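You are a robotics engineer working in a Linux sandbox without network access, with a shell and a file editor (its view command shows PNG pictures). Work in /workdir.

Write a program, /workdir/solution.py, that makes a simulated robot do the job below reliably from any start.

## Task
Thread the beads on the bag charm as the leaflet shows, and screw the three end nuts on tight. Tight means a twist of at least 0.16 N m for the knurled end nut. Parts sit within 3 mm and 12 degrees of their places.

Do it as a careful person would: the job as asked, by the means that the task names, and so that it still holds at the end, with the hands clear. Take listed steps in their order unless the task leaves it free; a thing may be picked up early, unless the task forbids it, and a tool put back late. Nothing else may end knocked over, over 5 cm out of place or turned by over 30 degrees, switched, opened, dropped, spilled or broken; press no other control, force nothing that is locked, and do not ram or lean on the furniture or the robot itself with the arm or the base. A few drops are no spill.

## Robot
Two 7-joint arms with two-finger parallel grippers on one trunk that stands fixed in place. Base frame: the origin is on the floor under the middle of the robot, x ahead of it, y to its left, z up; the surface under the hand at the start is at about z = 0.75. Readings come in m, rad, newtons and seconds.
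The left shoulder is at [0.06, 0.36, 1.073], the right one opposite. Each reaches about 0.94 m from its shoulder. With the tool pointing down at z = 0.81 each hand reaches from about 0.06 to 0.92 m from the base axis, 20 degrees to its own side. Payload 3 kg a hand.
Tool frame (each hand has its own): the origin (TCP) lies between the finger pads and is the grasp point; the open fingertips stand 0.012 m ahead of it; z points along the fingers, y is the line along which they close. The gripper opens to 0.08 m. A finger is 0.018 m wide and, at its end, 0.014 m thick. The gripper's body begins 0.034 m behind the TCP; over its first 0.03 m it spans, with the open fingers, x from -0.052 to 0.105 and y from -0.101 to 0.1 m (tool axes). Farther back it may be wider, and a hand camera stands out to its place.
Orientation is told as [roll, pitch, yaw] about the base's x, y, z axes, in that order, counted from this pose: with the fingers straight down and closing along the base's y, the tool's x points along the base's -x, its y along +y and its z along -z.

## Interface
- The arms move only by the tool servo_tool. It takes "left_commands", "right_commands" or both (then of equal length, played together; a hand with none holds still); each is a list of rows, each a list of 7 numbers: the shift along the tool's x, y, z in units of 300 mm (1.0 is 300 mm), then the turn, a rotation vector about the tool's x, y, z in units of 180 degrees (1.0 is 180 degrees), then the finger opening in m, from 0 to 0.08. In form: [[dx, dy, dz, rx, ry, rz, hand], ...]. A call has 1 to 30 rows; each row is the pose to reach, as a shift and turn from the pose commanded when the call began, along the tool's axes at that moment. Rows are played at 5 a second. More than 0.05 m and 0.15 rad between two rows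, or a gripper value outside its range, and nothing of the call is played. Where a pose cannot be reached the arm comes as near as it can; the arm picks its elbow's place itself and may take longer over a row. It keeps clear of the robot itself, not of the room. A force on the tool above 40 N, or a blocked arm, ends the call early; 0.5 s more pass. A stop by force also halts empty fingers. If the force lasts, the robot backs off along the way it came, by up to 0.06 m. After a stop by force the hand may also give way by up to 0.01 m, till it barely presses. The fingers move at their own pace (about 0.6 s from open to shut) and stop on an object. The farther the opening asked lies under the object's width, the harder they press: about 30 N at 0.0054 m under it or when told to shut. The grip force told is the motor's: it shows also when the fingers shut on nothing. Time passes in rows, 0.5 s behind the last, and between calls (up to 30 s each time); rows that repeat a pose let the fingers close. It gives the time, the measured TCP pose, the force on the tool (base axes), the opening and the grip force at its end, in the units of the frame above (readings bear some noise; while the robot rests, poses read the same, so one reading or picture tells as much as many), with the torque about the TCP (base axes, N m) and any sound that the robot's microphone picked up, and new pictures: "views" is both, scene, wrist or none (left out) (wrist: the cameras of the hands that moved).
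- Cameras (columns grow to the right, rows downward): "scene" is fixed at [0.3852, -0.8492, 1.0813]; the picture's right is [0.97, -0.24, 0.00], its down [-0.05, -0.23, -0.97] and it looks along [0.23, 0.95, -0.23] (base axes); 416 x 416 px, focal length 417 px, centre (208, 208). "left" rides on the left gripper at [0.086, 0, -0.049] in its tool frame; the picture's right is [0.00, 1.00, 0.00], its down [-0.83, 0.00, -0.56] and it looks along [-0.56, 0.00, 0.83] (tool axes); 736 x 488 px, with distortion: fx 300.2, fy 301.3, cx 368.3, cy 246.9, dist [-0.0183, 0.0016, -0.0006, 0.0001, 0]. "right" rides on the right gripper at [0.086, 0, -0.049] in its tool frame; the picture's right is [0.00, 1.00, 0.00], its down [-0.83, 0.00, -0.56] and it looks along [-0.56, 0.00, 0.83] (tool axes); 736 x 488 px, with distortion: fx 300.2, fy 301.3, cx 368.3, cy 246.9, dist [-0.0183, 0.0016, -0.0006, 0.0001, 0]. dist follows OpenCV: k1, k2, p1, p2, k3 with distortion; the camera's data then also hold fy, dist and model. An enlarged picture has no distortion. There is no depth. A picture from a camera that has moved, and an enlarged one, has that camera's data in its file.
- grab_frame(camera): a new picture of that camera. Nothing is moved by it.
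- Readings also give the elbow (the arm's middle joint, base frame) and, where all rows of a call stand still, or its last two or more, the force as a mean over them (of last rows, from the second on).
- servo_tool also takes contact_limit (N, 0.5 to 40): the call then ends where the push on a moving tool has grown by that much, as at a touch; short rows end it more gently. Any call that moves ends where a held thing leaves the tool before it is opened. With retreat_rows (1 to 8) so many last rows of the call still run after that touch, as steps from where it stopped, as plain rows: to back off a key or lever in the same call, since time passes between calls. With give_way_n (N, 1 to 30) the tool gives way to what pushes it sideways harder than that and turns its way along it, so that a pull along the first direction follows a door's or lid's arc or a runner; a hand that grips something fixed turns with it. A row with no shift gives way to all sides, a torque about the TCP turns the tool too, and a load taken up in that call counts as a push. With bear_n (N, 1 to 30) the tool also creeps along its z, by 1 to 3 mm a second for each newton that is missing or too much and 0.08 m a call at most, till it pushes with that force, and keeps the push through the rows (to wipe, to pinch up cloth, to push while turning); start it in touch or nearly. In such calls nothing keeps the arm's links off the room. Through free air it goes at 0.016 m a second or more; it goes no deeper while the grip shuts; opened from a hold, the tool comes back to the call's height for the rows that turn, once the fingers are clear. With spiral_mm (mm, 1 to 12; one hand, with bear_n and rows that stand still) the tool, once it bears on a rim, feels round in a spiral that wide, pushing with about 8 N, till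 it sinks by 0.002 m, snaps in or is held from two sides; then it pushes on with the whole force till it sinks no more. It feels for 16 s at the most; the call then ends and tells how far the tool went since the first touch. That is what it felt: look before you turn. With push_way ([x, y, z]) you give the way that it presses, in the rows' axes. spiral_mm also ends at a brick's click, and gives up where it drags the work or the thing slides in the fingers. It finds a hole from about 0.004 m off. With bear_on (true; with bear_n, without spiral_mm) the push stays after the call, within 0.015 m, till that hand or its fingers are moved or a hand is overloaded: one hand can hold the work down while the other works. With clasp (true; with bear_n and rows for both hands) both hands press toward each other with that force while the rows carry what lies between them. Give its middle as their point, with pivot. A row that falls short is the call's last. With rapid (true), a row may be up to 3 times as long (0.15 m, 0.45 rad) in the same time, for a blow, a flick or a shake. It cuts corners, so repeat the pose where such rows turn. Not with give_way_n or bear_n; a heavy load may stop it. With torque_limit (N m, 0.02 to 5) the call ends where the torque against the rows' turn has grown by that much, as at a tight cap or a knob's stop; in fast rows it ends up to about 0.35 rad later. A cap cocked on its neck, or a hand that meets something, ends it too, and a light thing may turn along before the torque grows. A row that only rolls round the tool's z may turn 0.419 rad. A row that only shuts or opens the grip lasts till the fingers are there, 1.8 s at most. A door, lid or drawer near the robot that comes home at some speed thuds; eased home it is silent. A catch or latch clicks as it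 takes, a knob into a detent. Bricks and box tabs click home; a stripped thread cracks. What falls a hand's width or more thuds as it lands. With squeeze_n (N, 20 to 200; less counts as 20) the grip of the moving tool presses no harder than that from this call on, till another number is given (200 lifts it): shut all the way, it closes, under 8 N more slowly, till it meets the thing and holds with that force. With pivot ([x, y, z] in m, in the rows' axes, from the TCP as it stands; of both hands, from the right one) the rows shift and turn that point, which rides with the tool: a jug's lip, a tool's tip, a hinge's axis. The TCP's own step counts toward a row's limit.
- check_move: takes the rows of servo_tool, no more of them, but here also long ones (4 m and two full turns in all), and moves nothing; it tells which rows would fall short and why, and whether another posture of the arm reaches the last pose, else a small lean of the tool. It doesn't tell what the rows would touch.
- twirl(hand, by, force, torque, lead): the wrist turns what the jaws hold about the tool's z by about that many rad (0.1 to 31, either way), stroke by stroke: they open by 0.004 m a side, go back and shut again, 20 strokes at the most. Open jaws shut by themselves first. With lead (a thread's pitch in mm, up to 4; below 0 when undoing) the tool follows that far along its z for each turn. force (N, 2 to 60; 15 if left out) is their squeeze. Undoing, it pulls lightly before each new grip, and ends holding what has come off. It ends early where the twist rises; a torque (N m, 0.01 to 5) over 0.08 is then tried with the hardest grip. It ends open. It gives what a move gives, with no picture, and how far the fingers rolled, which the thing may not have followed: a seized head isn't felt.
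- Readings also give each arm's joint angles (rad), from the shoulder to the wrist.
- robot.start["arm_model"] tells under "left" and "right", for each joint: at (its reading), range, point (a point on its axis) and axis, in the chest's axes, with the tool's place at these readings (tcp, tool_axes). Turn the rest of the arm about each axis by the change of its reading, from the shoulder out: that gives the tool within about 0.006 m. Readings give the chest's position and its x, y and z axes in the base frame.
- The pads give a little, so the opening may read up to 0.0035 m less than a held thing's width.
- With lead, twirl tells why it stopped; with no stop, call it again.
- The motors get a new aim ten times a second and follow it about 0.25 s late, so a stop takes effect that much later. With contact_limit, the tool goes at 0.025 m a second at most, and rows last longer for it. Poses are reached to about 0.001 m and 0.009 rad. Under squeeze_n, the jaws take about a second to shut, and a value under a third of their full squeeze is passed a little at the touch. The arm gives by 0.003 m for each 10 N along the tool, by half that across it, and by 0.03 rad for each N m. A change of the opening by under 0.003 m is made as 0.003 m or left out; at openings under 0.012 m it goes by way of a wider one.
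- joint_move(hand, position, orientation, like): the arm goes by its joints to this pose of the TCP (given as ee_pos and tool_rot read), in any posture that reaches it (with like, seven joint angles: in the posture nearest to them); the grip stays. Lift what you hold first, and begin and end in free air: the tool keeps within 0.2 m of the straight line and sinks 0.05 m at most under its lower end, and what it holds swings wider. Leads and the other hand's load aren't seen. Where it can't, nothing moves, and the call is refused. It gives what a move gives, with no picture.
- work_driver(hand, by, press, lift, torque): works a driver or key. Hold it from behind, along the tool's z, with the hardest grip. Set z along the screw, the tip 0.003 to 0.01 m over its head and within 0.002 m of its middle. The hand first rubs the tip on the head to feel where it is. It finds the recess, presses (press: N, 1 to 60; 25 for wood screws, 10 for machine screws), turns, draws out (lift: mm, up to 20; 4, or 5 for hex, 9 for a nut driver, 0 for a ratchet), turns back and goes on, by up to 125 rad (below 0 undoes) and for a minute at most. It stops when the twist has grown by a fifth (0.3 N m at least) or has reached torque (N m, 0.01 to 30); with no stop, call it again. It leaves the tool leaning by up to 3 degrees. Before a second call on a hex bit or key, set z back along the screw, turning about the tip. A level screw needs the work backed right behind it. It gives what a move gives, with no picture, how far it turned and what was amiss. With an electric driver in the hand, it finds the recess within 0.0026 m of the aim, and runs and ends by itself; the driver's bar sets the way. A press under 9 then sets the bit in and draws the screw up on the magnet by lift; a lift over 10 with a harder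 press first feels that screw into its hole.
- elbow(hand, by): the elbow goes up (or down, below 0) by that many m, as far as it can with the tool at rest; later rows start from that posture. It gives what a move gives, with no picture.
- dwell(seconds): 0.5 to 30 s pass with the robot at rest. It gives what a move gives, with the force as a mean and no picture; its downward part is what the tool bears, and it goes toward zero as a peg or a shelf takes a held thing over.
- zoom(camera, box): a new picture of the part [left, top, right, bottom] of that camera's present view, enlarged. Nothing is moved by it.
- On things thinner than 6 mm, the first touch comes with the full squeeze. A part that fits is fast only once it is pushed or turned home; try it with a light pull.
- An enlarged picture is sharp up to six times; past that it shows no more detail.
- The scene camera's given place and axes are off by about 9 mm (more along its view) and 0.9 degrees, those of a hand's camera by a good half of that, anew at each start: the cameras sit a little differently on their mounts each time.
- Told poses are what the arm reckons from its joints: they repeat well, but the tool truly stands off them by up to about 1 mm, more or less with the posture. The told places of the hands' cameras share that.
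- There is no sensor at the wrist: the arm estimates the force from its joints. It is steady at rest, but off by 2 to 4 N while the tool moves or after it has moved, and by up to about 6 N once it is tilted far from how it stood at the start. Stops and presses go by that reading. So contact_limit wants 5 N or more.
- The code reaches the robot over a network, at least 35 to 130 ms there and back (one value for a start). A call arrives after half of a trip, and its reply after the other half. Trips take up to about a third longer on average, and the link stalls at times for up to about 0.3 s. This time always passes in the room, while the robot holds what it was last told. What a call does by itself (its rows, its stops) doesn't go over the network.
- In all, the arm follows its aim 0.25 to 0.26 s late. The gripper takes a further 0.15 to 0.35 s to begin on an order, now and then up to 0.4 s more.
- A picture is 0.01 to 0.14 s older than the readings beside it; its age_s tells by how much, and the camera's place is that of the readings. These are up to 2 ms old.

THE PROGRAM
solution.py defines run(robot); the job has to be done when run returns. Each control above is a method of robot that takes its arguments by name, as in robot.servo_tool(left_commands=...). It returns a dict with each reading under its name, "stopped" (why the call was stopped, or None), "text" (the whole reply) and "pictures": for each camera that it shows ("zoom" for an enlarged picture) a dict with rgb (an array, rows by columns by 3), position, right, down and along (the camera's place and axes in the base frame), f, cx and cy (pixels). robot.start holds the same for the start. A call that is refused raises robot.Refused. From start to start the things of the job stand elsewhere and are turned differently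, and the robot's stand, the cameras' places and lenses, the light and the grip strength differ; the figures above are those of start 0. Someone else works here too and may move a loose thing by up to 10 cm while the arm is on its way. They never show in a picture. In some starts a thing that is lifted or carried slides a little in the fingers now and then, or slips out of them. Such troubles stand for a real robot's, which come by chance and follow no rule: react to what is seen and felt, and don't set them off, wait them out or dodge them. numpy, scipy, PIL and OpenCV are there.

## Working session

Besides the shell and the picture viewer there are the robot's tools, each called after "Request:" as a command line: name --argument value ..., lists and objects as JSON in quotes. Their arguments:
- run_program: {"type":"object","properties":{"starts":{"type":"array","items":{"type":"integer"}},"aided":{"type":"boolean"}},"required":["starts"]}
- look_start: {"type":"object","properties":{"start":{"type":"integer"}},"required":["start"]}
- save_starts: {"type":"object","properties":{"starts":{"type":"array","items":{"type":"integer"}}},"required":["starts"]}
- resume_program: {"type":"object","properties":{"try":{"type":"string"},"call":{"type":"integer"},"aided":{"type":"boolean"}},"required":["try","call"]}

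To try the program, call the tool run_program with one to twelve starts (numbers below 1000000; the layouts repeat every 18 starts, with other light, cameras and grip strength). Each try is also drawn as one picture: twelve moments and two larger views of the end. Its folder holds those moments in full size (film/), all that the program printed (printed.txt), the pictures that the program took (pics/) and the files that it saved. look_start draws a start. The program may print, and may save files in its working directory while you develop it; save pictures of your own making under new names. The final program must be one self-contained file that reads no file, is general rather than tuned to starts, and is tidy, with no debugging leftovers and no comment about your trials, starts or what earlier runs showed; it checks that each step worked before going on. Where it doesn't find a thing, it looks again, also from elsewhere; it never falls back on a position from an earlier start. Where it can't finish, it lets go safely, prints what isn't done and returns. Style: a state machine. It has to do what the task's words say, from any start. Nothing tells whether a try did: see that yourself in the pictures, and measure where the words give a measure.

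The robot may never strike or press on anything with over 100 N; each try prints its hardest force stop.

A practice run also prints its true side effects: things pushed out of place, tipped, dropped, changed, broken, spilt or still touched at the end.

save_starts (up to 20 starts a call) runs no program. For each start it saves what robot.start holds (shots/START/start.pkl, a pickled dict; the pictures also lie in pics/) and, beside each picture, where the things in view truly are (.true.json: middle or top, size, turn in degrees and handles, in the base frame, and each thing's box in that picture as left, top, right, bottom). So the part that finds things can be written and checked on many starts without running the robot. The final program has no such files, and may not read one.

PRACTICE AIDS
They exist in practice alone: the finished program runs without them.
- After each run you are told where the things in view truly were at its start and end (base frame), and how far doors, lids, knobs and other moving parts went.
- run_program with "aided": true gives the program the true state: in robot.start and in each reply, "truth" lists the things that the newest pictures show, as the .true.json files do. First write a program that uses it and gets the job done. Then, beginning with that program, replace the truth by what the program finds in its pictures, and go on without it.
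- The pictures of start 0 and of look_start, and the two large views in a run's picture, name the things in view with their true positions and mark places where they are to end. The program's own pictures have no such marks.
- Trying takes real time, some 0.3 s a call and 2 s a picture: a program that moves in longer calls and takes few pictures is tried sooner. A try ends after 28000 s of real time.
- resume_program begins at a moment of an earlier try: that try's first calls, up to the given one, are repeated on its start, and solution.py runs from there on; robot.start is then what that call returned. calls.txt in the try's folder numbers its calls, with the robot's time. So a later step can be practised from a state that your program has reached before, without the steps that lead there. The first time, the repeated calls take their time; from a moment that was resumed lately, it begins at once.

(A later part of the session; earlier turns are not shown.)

```bash
cd /workdir; for s in 200 201 202 203; do echo "== $s"; n=$(grep -nE "SETBACK (the tip|the .* arm)" runs/035_start$s/log.txt | head -1 | cut -d: -f1); sed -n "$((n-26)),$((n))p" runs/035_start$s/log.txt | cut -c1-190; done
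```

```text
== 200
 775.8 #486    on pin white [659.0, 136.2, 826.9] axis [0.0, 0.0, 1.0] score 0.95 dz -1.0 TRUE white tilt 0 err [-0.0, 0.2, -1.1]
 775.8 #486 CHOOSE (0, 'red')  real 889
 775.8 #486 INSPECT   
 777.0 #487    elbow right [0.3109, -0.183, 1.1836] -> [0.3109, -0.183, 1.1836] tool moved [0.0, 0.0, 0.0] took 1.2
 782.2 #491    part red [736.9, -51.6, 769.5] axis [0.0, 0.0, 1.0] score 1.29 moved [2.1, 0.0, 0.5] bottom 762.0 TRUE red tilt 0 err [-0.1, 0.4, 0.5]
 782.2 #491 PICK   
 782.2 #491    grasp right [736.9, -51.6, 775.3] yaw 60 lean 0 direct in tool [0.0, 0.0, 5.8] room 18.1 stretch 0.662
 786.9 #493    lower left 0.7 miss [0.2, 0.1, -0.7] F [0.0, -1.1, -0.1] gap 0.0253
 788.5 #494    lower left -0.0 miss [0.5, -0.2, 0.0] F [-1.5, -0.2, 0.6] gap 0.0253
 792.1 #496 ALIGN  right 
 793.0 #497    elbow right [0.3511, -0.2609, 1.1829] -> [0.3511, -0.2609, 1.1829] tool moved [-0.1, 0.0, -0.1] took 0.9
 797.9 #501    tip 2 [659.4, 100.7, 869.3] 0.87 TRUE err tool [0.6, 0.2, -0.3]
 797.9 #502    in hand red [-0.6, -0.0, 5.7] axis [0.0, -0.0, -1.0] score 0.74 expected [-0.5, 0.0, 5.9] [0.0, -0.0, -1.0] gap 0.0176 TRUE red tilt 0 err [-0.3, -0.0, 0.4]
 797.9 #502 THREAD   
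 803.7 #504    lower left -0.7 miss [0.4, 0.3, 0.7] F [-1.4, -0.6, 0.7] gap 0.0176
 804.9 #505 CONFIRM (0, 'red')  
 806.7 #507    on pin red [659.4, 100.7, 830.3] axis [0.0, 0.0, 1.0] score 0.82 dz 0.5 TRUE red tilt 0 err [-0.6, -0.3, 1.3]
 806.7 #507 CHOOSE (0, 'white')  real 921
 806.7 #507 INSPECT   
 811.7 #511    part nut [591.5, 9.8, 770.6] axis [0.0, 0.0, 1.0] score 1.03 moved [0.7, -2.7, 1.6] bottom 763.6 TRUE nut tilt 0 err [-0.5, -0.2, 1.6]
 811.7 #511 CHOOSE (0, 'white')  real 928
 811.7 #511 INSPECT   
 819.6 #513    elbow left [-0.0521, 0.4541, 1.3649] -> [-0.054, 0.432, 1.3711] tool moved [0.2, -0.7, 0.1] took 1.1
 825.6 #518    part nut [570.3, 261.4, 769.6] axis [0.0, 0.0, 1.0] score 0.92 moved [3.2, 0.8, 0.6] bottom 762.6 TRUE nut tilt 0 err [0.3, 0.4, 0.6]
 825.6 #518 CHOOSE (0, 'white')  real 940
 825.6 #518 INSPECT   
 839.6 #525    SETBACK the right arm falls short of its aim
== 201
 614.5 #397    grasp left [655.3, -151.7, 774.7] yaw -150 lean 0 direct in tool [0.0, 0.0, 6.3] room 14.2 stretch 0.703
 620.8 #399    lower left 0.4 miss [0.1, 0.0, -0.4] F [-0.2, 0.0, 0.1] gap 0.0252
 622.4 #400    lower left -0.3 miss [0.2, 0.0, 0.3] F [0.1, -0.4, 2.5] gap 0.0252
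 625.5 #402 ALIGN  left 
 626.7 #403    elbow left [0.325, 0.174, 1.1171] -> [0.3129, 0.16, 1.124] tool moved [0.2, 0.1, 0.5] took 1.2
 633.8 #408    tip 2 [661.0, 0.2, 868.5] 0.86 TRUE err tool [-1.3, 0.2, 0.5]
 633.8 #409    in hand white [-0.5, 0.5, 5.6] axis [0.0, -0.0, -1.0] score 0.81 expected [-0.2, 0.0, 6.0] [0.0, -0.0, -1.0] gap 0.0164 TRUE white tilt 0 err [0.1, -0.8, -0.5]
 633.8 #409 THREAD   
 639.3 #411    lower left -0.4 miss [0.1, 0.0, 0.4] F [-0.7, 0.5, 2.8] gap 0.0164
 640.8 #412 CONFIRM (0, 'white')  
 642.6 #414    on pin white [661.4, 0.5, 855.0] axis [0.0, 0.0, 1.0] score 0.98 dz 0.5 TRUE white tilt 0 err [0.4, 0.5, 0.0]
 642.6 #414 CHOOSE (-1, 'nut')  real 776
 642.6 #414 INSPECT   
 647.8 #418    part nut [580.0, -115.8, 770.0] axis [0.0, 0.0, 1.0] score 0.85 moved [4.1, 0.3, 1.0] bottom 763.0 TRUE nut tilt 0 err [1.0, 0.2, 1.0]
 647.8 #418 PICK   
 647.8 #418    grasp left [580.0, -115.8, 778.0] yaw -75 lean 0 direct in tool [0.0, 0.0, 8.0] room 7.3 stretch 0.623
 654.8 #420    lower left 0.4 miss [0.2, 0.4, -0.4] F [-0.2, 0.5, 0.8] gap 0.0216
 656.3 #421    lower left 0.2 miss [0.4, 0.4, -0.2] F [-0.4, -1.5, 3.2] gap 0.0216
 659.3 #423 ALIGN  left 
 663.8 #427    tip 2 [660.7, -34.4, 854.1] 0.83 TRUE err tool [-0.8, 0.3, -0.1]
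 663.8 #428    in hand nut [-0.5, 0.5, 7.3] axis [-0.0, -0.0, -1.0] score 0.47 expected [-0.5, -0.0, 7.3] [-0.0, 0.0, -1.0] gap 0.0139 TRUE nut tilt 0 err [-0.0, -0.4, 0.9]
 666.9 #430    DROP nut -1 at [9.7, -34.8, 871.3]
 666.9 #430 RECOVER   
 668.5 #431 SET_DOWN   
 668.5 #431    set down [625.4, -123.9, 776.3] yaw -60 lean 0
 670.0 #432    reply servo_tool [0.6277, -0.1188, 0.8628] [1.4, 2.2, 1.0] gap 0.0 stopped in row 5 (left hand): the held thing left the tool; the commanded pose is now the measured one
 670.0 #432    SETBACK the left arm was stopped: stopped in row 5 (left hand): the held thing left the tool; the commanded pose is now the measured one
== 202
 856.2 #537    lower left 0.1 miss [0.2, 0.0, -0.1] F [0.9, 0.0, 1.1] gap 0.023
 857.7 #538    lower left 0.2 miss [-0.0, -0.2, -0.2] F [1.1, 0.3, 0.9] gap 0.023
 860.6 #540 SET_DOWN   
 860.6 #540    set down [600.7, 194.5, 777.3] yaw -90 lean -0
 861.8 #541    elbow left [0.3389, 0.221, 1.172] -> [0.3301, 0.2082, 1.177] tool moved [0.0, 0.0, -0.1] took 1.2
 867.8 #543    lower left 0.4 miss [0.3, 0.8, -0.4] F [1.0, -0.5, 1.7] gap 0.0131
 870.0 #544    lower left 1.2 miss [0.3, 0.4, 0.0] F [0.7, 0.4, 4.4] gap 0.0131
 872.7 #546 INSPECT   
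 875.9 #550    part nut [600.0, 196.8, 768.7] axis [-0.02, -1.0, 0.0] score 0.85 moved [-1.2, -3.0, -0.3] bottom 761.3 TRUE nut tilt 89 err [-2.0, 0.8, -0.3]
 875.9 #550 PICK   
 875.9 #550    grasp right [600.0, 197.8, 778.9] yaw 89 lean 25 staged in tool [5.2, 0.0, 8.8] room 18.8 stretch 0.643
 892.5 #554    lower left -0.6 miss [0.4, -0.2, 0.5] F [-1.0, 0.6, 1.2] gap 0.0221
 894.0 #555    lower left -0.1 miss [0.2, -0.5, -0.0] F [-0.1, 1.5, 0.7] gap 0.0221
 897.0 #557 SET_DOWN   
 897.0 #557    set down [592.3, 204.5, 776.6] yaw 150 lean -45
 902.4 #559    lower left -0.3 miss [-0.1, 0.2, 0.4] F [-0.6, 0.3, 3.7] gap 0.0134
 904.6 #560    lower left 0.8 miss [0.8, 0.1, -0.3] F [-1.8, 0.7, 3.7] gap 0.0134
 907.6 #562 INSPECT   
 911.5 #566    part nut [598.3, 201.0, 769.4] axis [0.0, 0.0, 1.0] score 0.88 moved [-2.7, 1.6, 0.4] bottom 762.4 TRUE nut tilt 0 err [0.3, -0.0, 0.4]
 911.5 #566 PICK   
 911.5 #566    grasp right [598.3, 201.0, 777.4] yaw 150 lean 0 direct in tool [0.0, 0.0, 8.0] room 39.3 stretch 0.695
 920.9 #568    lower left -0.3 miss [-0.1, 0.0, 0.3] F [-0.5, 0.9, 0.5] gap 0.0214
 922.5 #569    lower left -0.2 miss [0.2, -0.1, 0.2] F [-2.5, 0.4, 3.9] gap 0.0214
 925.4 #571 ALIGN  right 
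 928.6 #573    tip 1 [718.6, 6.5, 854.2] 0.35 TRUE err tool [-10.8, -74.8, -0.2]
 930.3 #575    tip 1 [703.5, 7.0, 854.0] 0.45 TRUE err tool [-22.3, -65.1, 0.0]
 930.3 #575    SETBACK the tip of the right pin is not seen
== 203
1238.8 #787    part nut [667.8, -123.3, 768.6] axis [0.0, 0.0, 1.0] score 0.82 moved [1.4, 1.7, -0.4] bottom 761.6 TRUE nut tilt 0 err [1.8, 0.7, -0.4]
1238.8 #787 PICK   
1238.8 #787    grasp left [667.8, -123.3, 776.6] yaw -60 lean 0 direct in tool [0.0, 0.0, 8.0] room 40.1 stretch 0.695
1245.8 #789    lower left -0.5 miss [0.2, -0.1, 0.5] F [1.1, 0.1, 0.7] gap 0.0234
1247.3 #790    lower left -0.2 miss [0.3, 0.2, 0.2] F [1.9, 0.9, 0.8] gap 0.0234
1250.2 #792 ALIGN  left 
1256.2 #796    DROP nut -1 at [9.9, -35.7, 878.8]
1256.2 #796    SETBACK practice drop
1256.2 #796 RECOVER   
1258.7 #798 CONFIRM (-1, 'nut')  
1260.0 #800    on pin nut [760.0, 15.6, 853.1] axis [0.0, 0.0, 1.0] score 0.66 dz -3.0 TRUE nut tilt 0 err [-0.0, 0.6, -4.9]
1260.0 #800 CHOOSE (1, 'nut')  real 1528
1260.0 #800 INSPECT   
1265.1 #804    part nut [679.4, 179.1, 769.4] axis [0.0, 0.0, 1.0] score 0.93 moved [0.9, 2.2, 0.4] bottom 762.4 TRUE nut tilt 0 err [0.4, 1.1, 0.4]
1265.1 #804 PICK   
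1265.1 #804    grasp left [679.4, 179.1, 777.4] yaw -45 lean 0 direct in tool [0.0, 0.0, 8.0] room 43.0 stretch 0.565
1271.4 #806    lower left 0.1 miss [-0.1, -0.7, -0.1] F [0.6, 0.6, 1.4] gap 0.023
1273.0 #807    lower left 0.1 miss [0.0, 0.2, -0.1] F [0.4, 1.3, 1.0] gap 0.023
1276.5 #809 ALIGN  left 
1280.9 #813    tip 2 [760.7, 85.9, 853.3] 0.87 TRUE err tool [0.3, 1.1, 0.7]
1280.9 #814    in hand nut [0.1, 1.0, 8.2] axis [-0.0, -0.0, -1.0] score 0.45 expected [-0.0, -0.0, 8.0] [0.0, -0.0, -1.0] gap 0.0142 TRUE nut tilt 1 err [0.5, 0.4, 0.7]
1284.8 #816    DROP nut 1 at [10.0, 35.5, 871.4]
1284.8 #816 RECOVER   
1286.3 #817 SET_DOWN   
1286.3 #817    set down [675.7, 126.0, 777.0] yaw -60 lean 0
1288.7 #818    reply servo_tool [0.6766, 0.1263, 0.7965] [2.0, -0.4, 0.3] gap 0.002 stopped in row 10 (left hand): the held thing left the tool; the commanded pose is now the measured one
1288.7 #818    SETBACK the left arm was stopped: stopped in row 10 (left hand): the held thing left the tool; the commanded pose is now the measured one
```

```bash
cd /workdir; ls; ls dev; wc -l dev/sol.py; ls runs | tail -20
```

```text
dev
pics
runs
shots
solution.py
start0
base.py
core.py
e_base.py
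hook.py
m1.py
mk.sh
mont.py
res.py
sol.py
sol_016.py
sol_022.py
sol_026.py
src
t_113.py
t_board.py
t_cal.py
t_cal2.py
t_chk.py
t_end.py
t_fail.py
t_fix.py
t_fix2.py
t_hand.py
t_hand2.py
t_hand3.py
t_hand4.py
t_leaf.py
t_leaf2.py
t_map.py
t_nut.py
t_one.py
t_onpin.py
t_part.py
t_plan.py
t_plate.py
t_plate2.py
t_setb.py
t_surv.py
t_surv2.py
t_tip.py
t_under.py
t_wn.py
t_wn2.py
t_wn3.py
t_wn4.py
t_wn5.py
t_wn6.py
t_wn7.py
tab.py
tab2.py
util.py
v1.png
v2.png
x_bare.py
x_cap.py
x_check.py
x_drop.py
x_drop2.py
x_fix.py
x_short.py
x_show.py
x_steps.py
x_stroke.py
x_tw.py
1374 dev/sol.py
029_start115
030_start115
030_start39
030_start48
031_start115
032_start115
033_start108
033_start10807
033_start112
033_start113
033_start117
033_start14409
033_start9006
034_start12
035_start200
035_start201
035_start202
035_start203
035_start204
035_start205
```

```bash
cd /workdir; sed -n 1,420p dev/sol.py
```

```text
"""Thread the beads on the bag charm as its leaflet shows and screw the three end nuts on tight.

Job is the state machine. Board, leaflet, parts and pin tips are found with the hand cameras, by
fitting their known outlines to the edges in enlarged pictures. Lengths are in metres and angles in
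radians unless a unit is named.
"""
import itertools
from collections import namedtuple

import cv2
import numpy as np
from scipy.optimize import minimize
from scipy.spatial.transform import Rotation

MM, DEG = 1e-3, np.pi / 180
UP = np.array([0.0, 0.0, 1.0])
LEVEL = np.array([1.0, 1.0, 0.0])

# The leaflet's steps in their order. The pins are -1 (right), 0 (middle) and 1 (left).
Step = namedtuple('Step', 'pin kind')
STEPS = [Step(-1, 'gold'), Step(1, 'gold'), Step(0, 'teal'),
         Step(-1, 'teal'), Step(1, 'teal'), Step(0, 'gold'),
         Step(-1, 'white'), Step(1, 'white'), Step(0, 'red'),
         Step(0, 'white'),
         Step(-1, 'nut'), Step(1, 'nut'), Step(0, 'nut')]
PIN_NAMES = {-1: 'right', 0: 'middle', 1: 'left'}

# The work place.
TABLE_TOP, BOARD_TOP, PLATE_TOP, BAR_TOP = 0.750, 0.762, 0.766, 0.810
BOARD_HALF, PLATE_HALF = np.array([0.13, 0.28]), np.array([0.03, 0.075])
LEAFLET_HALF_WIDTH, LEAFLET_HEIGHT = 0.209, 0.29
PIN_SET_BACK, PIN_SPACING = 10 * MM, 35 * MM
PIN_TOPS = {-1: 0.854, 0: 0.869, 1: 0.854}

# The nuts.
THREAD_LENGTH, THREAD_PITCH = 3.8 * MM, 0.6 * MM
# Torques (N m): the one aimed at, one that shows the nut to be on its seat, and those for fingers that slip early.
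FULL_TORQUE, SEAT_TORQUE = 0.2, 0.08
LESSER_TORQUES = (0.19, 0.18, 0.17, 0.165) + (0.16,) * 8

# The hands.
PAD_HALF, FINGERTIP = 8.7 * MM, 12 * MM
FINGER_PLAY = 7 * MM
SQUEEZE, FULL_SQUEEZE = 25, 200
MOST_REACH = 0.718
LOW_LEANS = (-45 * DEG, 30 * DEG)
STROKE, NUT_GAP = 1.66, 19 * MM
FEELING_SHIFTS = np.array([0, 1.5, -1.5, 3, -3]) * MM


class Setback(Exception):
    """A step did not work out."""


# ---------------------------------------------------------------- geometry

def unit(vectors):
    return vectors / (np.linalg.norm(vectors, axis=-1, keepdims=True) + 1e-12)


def turn(rotation_vector):
    return Rotation.from_rotvec(rotation_vector).as_matrix()


def rotation_vector(matrix):
    return Rotation.from_matrix(matrix).as_rotvec()


def heading(angle):
    return np.array([np.cos(angle), np.sin(angle), 0.0])


def wrapped(angle):
    return (angle + np.pi) % (2 * np.pi) - np.pi


def grid(*ranges):
    return np.stack(np.meshgrid(*ranges, indexing='ij'), axis=-1).reshape(-1, len(ranges)).astype(float)


def span(reach, step):
    count = int(round(reach / step))
    return step * np.arange(-count, count + 1)


def across(axis):
    """Two directions at right angles to the axis and to each other."""
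    first = unit(np.cross(axis, [1.0, 0, 0] if abs(axis[0]) < 0.8 else [0, 1.0, 0]))
    return first, np.cross(axis, first)


def circle(axis, count):
    angle = 2 * np.pi * np.arange(count)[:, None] / count
    first, second = across(axis)
    return np.cos(angle) * first + np.sin(angle) * second


def segments(ends, count):
    """Evenly spread points on straight lines, with the lines' directions."""
    ends = np.asarray(ends, float)
    way = ends[:, None, 1] - ends[:, None, 0]
    points = ends[:, None, 0] + ((np.arange(count) + 0.5) / count)[:, None] * way
    return points.reshape(-1, 3), np.broadcast_to(unit(way), points.shape).reshape(-1, 3)


def climb(score, start, steps, rounds=200):
    """The nearby peak of a score, and its height."""
    start, steps = np.asarray(start, float), np.asarray(steps, float)
    simplex = np.vstack([np.zeros(len(start)), np.eye(len(start))])
    best = minimize(lambda x: -score(start + x * steps), simplex[0], method='Nelder-Mead',
                    options=dict(initial_simplex=simplex, maxfev=rounds, xatol=0.02, fatol=1e-4))
    return start + best.x * steps, -best.fun


class Pose(namedtuple('Pose', 'at yaw lean')):
    """A tool pose. At a positive lean the fingers point forward, away from the hand's camera."""

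    @property
    def axes(self):
        forward, cos, sin = heading(self.yaw), np.cos(self.lean), np.sin(self.lean)
        sideways = np.array([-forward[1], forward[0], 0.0])
        return np.array([-cos * forward - sin * UP, sideways, sin * forward - cos * UP]).T

    def shifted(self, by):
        return self._replace(at=self.at + by)

    def at_height(self, height):
        return self._replace(at=self.at * LEVEL + height * UP)

    def near(self, other):
        return np.linalg.norm(self.at - other.at) < 5 * MM and abs(self.yaw - other.yaw) < 0.1

    def toward(self, goal, step=45 * MM):
        """Poses along the straight way to the goal, with a soft start and end."""
        length = np.linalg.norm(goal.at - self.at) / step
        angle = np.hypot(goal.yaw - self.yaw, goal.lean - self.lean) / 0.14
        count = int(np.ceil(max(length, angle))) + 2
        pace = np.minimum(3, np.minimum(np.arange(1, count + 1), np.arange(count, 0, -1)))
        return [Pose(*(a + share * (b - a) for a, b in zip(self, goal)))
                for share in np.cumsum(pace) / pace.sum()]


class Box(namedtuple('Box', 'centre half axes rounding')):
    """An obstacle with rounded edges."""

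    @property
    def top(self):
        return self.centre[2] + np.abs(self.axes[2]) @ self.half + self.rounding

    def distance(self, points):
        out = np.abs((points - self.centre) @ self.axes) - self.half
        return np.linalg.norm(np.maximum(out, 0), axis=-1) + np.minimum(out.max(axis=-1), 0) - self.rounding


# ---------------------------------------------------------------- the parts

class Shape:
    """A turned part, in mm: the rings (radius, height) of its outline, and circles on its ends
    (radius, height, how squarely the end must face a camera to show them)."""

    def __init__(self, rings, marks=(), knurled=False):
        self.rings, self.knurled = np.array(rings) * MM, knurled
        self.marks = [(radius * MM, height * MM, facing) for radius, height, facing in marks]
        self.radius, self.half = self.rings.max(axis=0)

    def extent(self, axis, direction):
        """How far the part stands out from its centre in a direction."""
        along = axis @ direction
        return np.max(self.rings @ [np.sqrt(max(0.0, 1 - along ** 2)), along])

    def edges(self, axis, sight):
        """Points, directions and weights of the edges that show along a line of sight."""
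        normals = circle(sight, 72)
        along = normals @ axis
        outward = normals - np.outer(along, axis)
        reach = np.stack([np.linalg.norm(outward, axis=1), along], axis=1) @ self.rings.T
        ring = self.rings[reach.argmax(axis=1)]
        rim = ring[:, :1] * unit(outward) + ring[:, 1:] * axis
        rim = np.vstack([rim, rim[0]])
        steps = np.diff(rim, axis=0)
        length = np.r_[0, np.cumsum(np.linalg.norm(steps - np.outer(steps @ sight, sight), axis=1))]
        stations = np.linspace(0, length[-1], 48, endpoint=False)
        points = np.stack([np.interp(stations, length, column) for column in rim.T], axis=1)
        found = [(points, unit(np.roll(points, -1, 0) - np.roll(points, 1, 0)), np.ones(48))]
        spokes = circle(axis, 16)
        for radius, height, facing in self.marks:
            weight = np.clip((-np.sign(height) * (sight @ axis) - facing) / 0.25, 0, 1)
            if weight > 0:
                found.append((radius * spokes + height * axis, np.cross(axis, spokes), np.full(16, weight)))
        if self.knurled and abs(axis[2]) < 0.1:
            # The flutes show where they mirror the lights overhead.
            lit = np.cross(axis, unit(np.cross(UP - sight, axis)))
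            flutes = self.radius * lit @ turn(np.outer(span(0.6, 0.3), axis))
            lines = segments([(flute - 5 * MM * axis, flute + 3 * MM * axis) for flute in flutes], 4)
            found.append((*lines, np.full(20, 0.7)))
        return [np.concatenate(column) for column in zip(*found)]


def bead_shape(radius, height):
    side = [(radius, 0.2 * height), (0.87 * radius, 0.4 * height), (0.62 * radius, 0.5 * height)]
    hole = [(3.3, 0.5 * height, 0.15), (2.2, 0.5 * height - 1.1, 0.6)]
    return Shape(side + [(r, -h) for r, h in side], hole + [(r, -h, facing) for r, h, facing in hole])


SHAPES = {'gold': bead_shape(7.4, 11), 'teal': bead_shape(8.85, 12),
          'white': bead_shape(8.45, 14), 'red': bead_shape(9.45, 15),
          'nut': Shape([(6.7, -7), (7.4, -4), (7.4, 1), (6.8, 4.3), (3.8, 6.4), (0.5, 7)],
                       [(6.6, 4.3, 0.3), (3.8, 6.4, 0.5), (5.8, -7, 0.3), (3.2, -7, 0.3)], knurled=True)}
PIN_TIP = Shape([(0.55, 0), (1.71, -1.55), (1.71, -12)])


class Part(namedtuple('Part', 'kinds centre axis score')):
    """A bead or nut; kinds holds what it may be, the likeliest first. A nut's axis points to its dome."""

    @property
    def kind(self):
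        return self.kinds[0]

    @property
    def shape(self):
        return SHAPES[self.kind]

    @property
    def bottom(self):
        return self.centre[2] - self.shape.extent(self.axis, -UP)

    @property
    def standing(self):
        return abs(self.axis[2]) > 0.99

    @property
    def askew(self):
        """Of a part in a tool's frame: whether the fingers meet it other than squarely by its sides."""
        return abs(self.axis[1]) > 0.2

    def into(self, at, axes):
        """The part in a tool's frame."""
        return self._replace(centre=(self.centre - at) @ axes, axis=self.axis @ axes)

    def out_of(self, at, axes):
        """The part that a tool holds, in the base frame."""
        return self._replace(centre=at + axes @ self.centre, axis=axes @ self.axis)


# ---------------------------------------------------------------- pictures

# How edges are read: colour weights (None for any contrast of either sign), smoothing, noise floor.
Cue = namedtuple('Cue', 'weights smoothing floor')
SHARP = Cue(None, 1.3, 0.002)
STRONG = Cue(None, 1.3, 0.008)
OUTLINE = Cue(None, 3.5, 0.0015)
DARK = Cue((-1 / 3, -1 / 3, -1 / 3), 1.0, 0.02)
YELLOW = Cue((0.6, 0.4, -1.0), 1.2, 0.02)


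class View:
    """An undistorted picture with the place and axes of its camera."""

    def __init__(self, picture, eye, axes):
        self.rgb = np.sqrt(picture['rgb'].astype(np.float32) / 255)
        self.focal = picture['f']
        self.middle = np.array([picture['cx'], picture['cy']]) - 0.5
        self.eye, self.axes = eye, axes
        self.fields = {}

    def project(self, points):
        local = (points - self.eye) @ self.axes
        return self.middle + self.focal * local[..., :2] / np.maximum(local[..., 2:], MM)

    def sees(self, points, margin):
        at = self.project(points)
        return np.all((at >= margin) & (at < np.array(self.rgb.shape[1::-1]) - margin), axis=-1)

    def sight(self, point):
        return unit(point - self.eye)

    def pixels(self, length, point):
        """How large a length looks at that point."""
        return length * self.focal / max((point - self.eye) @ self.axes[:, 2], MM)

    @staticmethod
    def sample(image, at):
        flat = at.reshape(-1, 2).astype(np.float32)
        rows = np.pad(flat, ((0, -len(flat) % 1024), (0, 0))).reshape(-1, 1024, 2)
        values = cv2.remap(image, rows, None, cv2.INTER_LINEAR).reshape(len(rows) * 1024, -1)
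        return values[:len(flat)].reshape(at.shape[:-1] + (-1,))

    def field(self, cue, blur):
        """The direction of the edge at each pixel, as a vector that is near zero where there is none."""
        if (cue, 0) not in self.fields:
            image = self.rgb if cue.weights is None else self.rgb @ np.float32(cue.weights)
            image = cv2.GaussianBlur(image, (0, 0), cue.smoothing)
            gx, gy = (cv2.Sobel(image, -1, *order, scale=1 / 8) for order in ((1, 0), (0, 1)))
            if cue.weights is None:
                xx, yy, xy = ((a * b).mean(axis=2) for a, b in ((gx, gx), (gy, gy), (gx, gy)))
                made = np.dstack([xx - yy, 2 * xy]) / (xx + yy + cue.floor ** 2)[..., None]
            else:
                made = np.dstack([gx, gy]) / np.sqrt(gx ** 2 + gy ** 2 + cue.floor ** 2)[..., None]
            self.fields[cue, 0] = made
        if (cue, blur) not in self.fields:
            self.fields[cue, blur] = cv2.GaussianBlur(self.fields[cue, 0], (0, 0), blur)
        return self.fields[cue, blur]

    def support(self, cue, blur, points, tangents):
        """From -1 to 1: how well the picture shows an edge through each point along its tangent."""
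        at = self.project(points)
        way = unit(self.project(points + 1e-4 * tangents) - at)
        nx, ny = -way[..., 1], way[..., 0]
        found = self.sample(self.field(cue, blur), at)
        if cue.weights is None:
            nx, ny = nx * nx - ny * ny, 2 * nx * ny
        return found[..., 0] * nx + found[..., 1] * ny


def fit_pads(views, gaps):
    """Shift and turn at which the black finger pads appear in views that are given in the tool's frame."""
    pad = MM * np.array([[(8.55, 1, 9.8), (8.55, 8, 9.8)], [(8.55, 9.45, 9), (8.55, 9.45, -4.5)],
                         [(6, 8.2, -5.3), (-8, 8.2, -5.3)], [(-8.55, 7, -5.3), (-8.55, 1, -5.3)]])
    pads = [pad + [0, gap / 2, 0] for gap in gaps]
    edges = [segments(np.concatenate([one, one[:, ::-1] * [1, -1, 1]]), 10) for one in pads]
    shifts = grid(*[span(16 * MM, 1.6 * MM)] * 3)
    coarse = sum(view.support(DARK, 5, points + shifts[:, None], tangents).mean(axis=1)
                 for view, (points, tangents) in zip(views, edges))

    def score(x, blur):
        spin = turn(x[3:]).T
        fit = np.mean([view.support(DARK, blur, points @ spin + x[:3], tangents @ spin)
                       for view, (points, tangents) in zip(views, edges)])
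        return fit - 0.001 * np.sum((x[3:] / 0.006) ** 2)

    best = np.r_[shifts[coarse.argmax()], 0, 0, 0]
    for blur, step in ((3, 1), (1.2, 0.3), (1.2, 0.1)):
        best, fit = climb(lambda x: score(x, blur), best, step * np.repeat([MM, 0.01], 3), 400)
    return best[:3], turn(best[3:]), fit


def standing_support(views, cue, blur, corners, count, places):
    """How well the pictures show a chain of straight edges that stands at each place (x, y, yaw)."""
    points, tangents = segments(list(zip(corners, corners[1:])), count)
    scores = []
    for some in np.array_split(places, len(places) // 4000 + 1):
        spins = turn(np.outer(-some[:, 2], UP))
        placed = points @ spins + (some * LEVEL)[:, None]
        scores.append(np.mean([view.support(cue, blur, placed, tangents @ spins) for view in views], axis=(0, 2)))
    return np.concatenate(scores)


def find_board(views):
    """The place (x, y, yaw) of the dark work board with the fixture's bright plate on it, and the score."""
    signs = np.array([(-1, -1), (-1, 1), (1, 1), (1, -1), (-1, -1)])
    board = [(*corner, BOARD_TOP) for corner in signs * (BOARD_HALF - 3 * MM)]
    plate = [(x + PIN_SET_BACK, y, PLATE_TOP - MM) for x, y in signs[::-1] * PLATE_HALF]

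    def support(some, blur):
        return np.mean([standing_support(views, DARK, blur, corners, 10, some) for corners in (board, plate)], axis=0)

    places = grid(0.7 + span(0.2, 0.01), span(0.3, 0.01), span(0.5, 0.05))
    best = places[support(places, 5).argmax()]
    for blur in (5, 2.5, 1):
        best, score = climb(lambda place: support(place[None], blur)[0], best, blur * np.array([MM, MM, 0.005]))
    return best, score


def find_leaflet(views, board):
    """Place (x, y, yaw) and backward lean of the leaflet that stands behind the board, and the score."""
    def support(places, lean, blur):
        foot = np.array([0, LEAFLET_HALF_WIDTH, TABLE_TOP + 3 * MM])
        top = foot + LEAFLET_HEIGHT * np.array([np.sin(lean), 0, np.cos(lean)])
        return standing_support(views, SHARP, blur, [top, foot, foot * [1, -1, 1], top * [1, -1, 1]], 24, places)

    behind = board + 0.19 * heading(board[2])
    places = behind + grid(span(0.06, 0.006), span(0.09, 0.006), span(0.15, 0.03))
    leans = (0.42, 0.5, 0.58)
    scores = np.array([support(places, lean, 3) for lean in leans])
    which, where = np.unravel_index(scores.argmax(), scores.shape)
    best = np.r_[places[where], leans[which]]
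    for blur in (3, 1.5, 0.7):
        best, score = climb(lambda x: support(x[None, :3], x[3], blur)[0], best,
                            blur * np.array([MM, MM, 0.005, 0.01]), 300)
    return best, score


def part_support(views, cue, blur, shape, centres, axis):
    """How well the pictures show a part at each of the centres; the blur is a length."""
    middle = centres.mean(axis=0)
    scores = []
    for view in views:
        points, tangents, weights = shape.edges(axis, view.sight(middle))
        found = view.support(cue, round(view.pixels(blur, middle)), centres[:, None] + points, tangents)
        scores.append(0.3 + (found - 0.3) @ weights / 48)
    return np.mean(scores, axis=0)


def kinds_by_colour(view, centre):
    ring = circle(view.sight(centre), 16)
    spots = centre + np.concatenate([ring * radius * MM for radius in (3, 4.4, 5.8)])
    colours = view.sample(view.rgb, view.project(spots))
    vivid = colours[np.argsort(np.ptp(colours, axis=1))[len(colours) // 3:]] ** 2
    red, green, blue = np.median(vivid / (vivid.sum(axis=1, keepdims=True) + 1e-6), axis=0)
    if red > 0.5 and green < 0.27:
        return ('red',)
    if red < 0.24:
        return ('teal',)
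    return ('gold',) if blue < 0.24 else ('white', 'nut')


def streakiness(view, centre):
    """Above zero where a part shows the streaks of knurled metal, below where it is smooth like a white bead."""
    spots = grid(span(9 * MM, MM / 10), span(9 * MM, MM / 10))
    patch = view.sample(view.rgb, view.project(centre + spots @ across(view.sight(centre)))).mean(axis=1)
    fine, coarse = (cv2.GaussianBlur(patch.reshape(181, 181), (0, 0), blur).ravel() for blur in (2, 8))
    inside = np.linalg.norm(spots, axis=1) < 7 * MM
    return np.log((np.percentile(np.abs(fine - coarse)[inside], 55) + 1e-6) / (np.median(patch[inside]) + 1e-6) / 0.021)


def spot_parts(view, scene):
    """The round things of a part's size that a picture from afar shows on the board or the table."""
    cells = scene.ground(2 * MM) + 7 * MM * UP
    cells = cells[view.sees(cells, 14)]
    if not len(cells):
```

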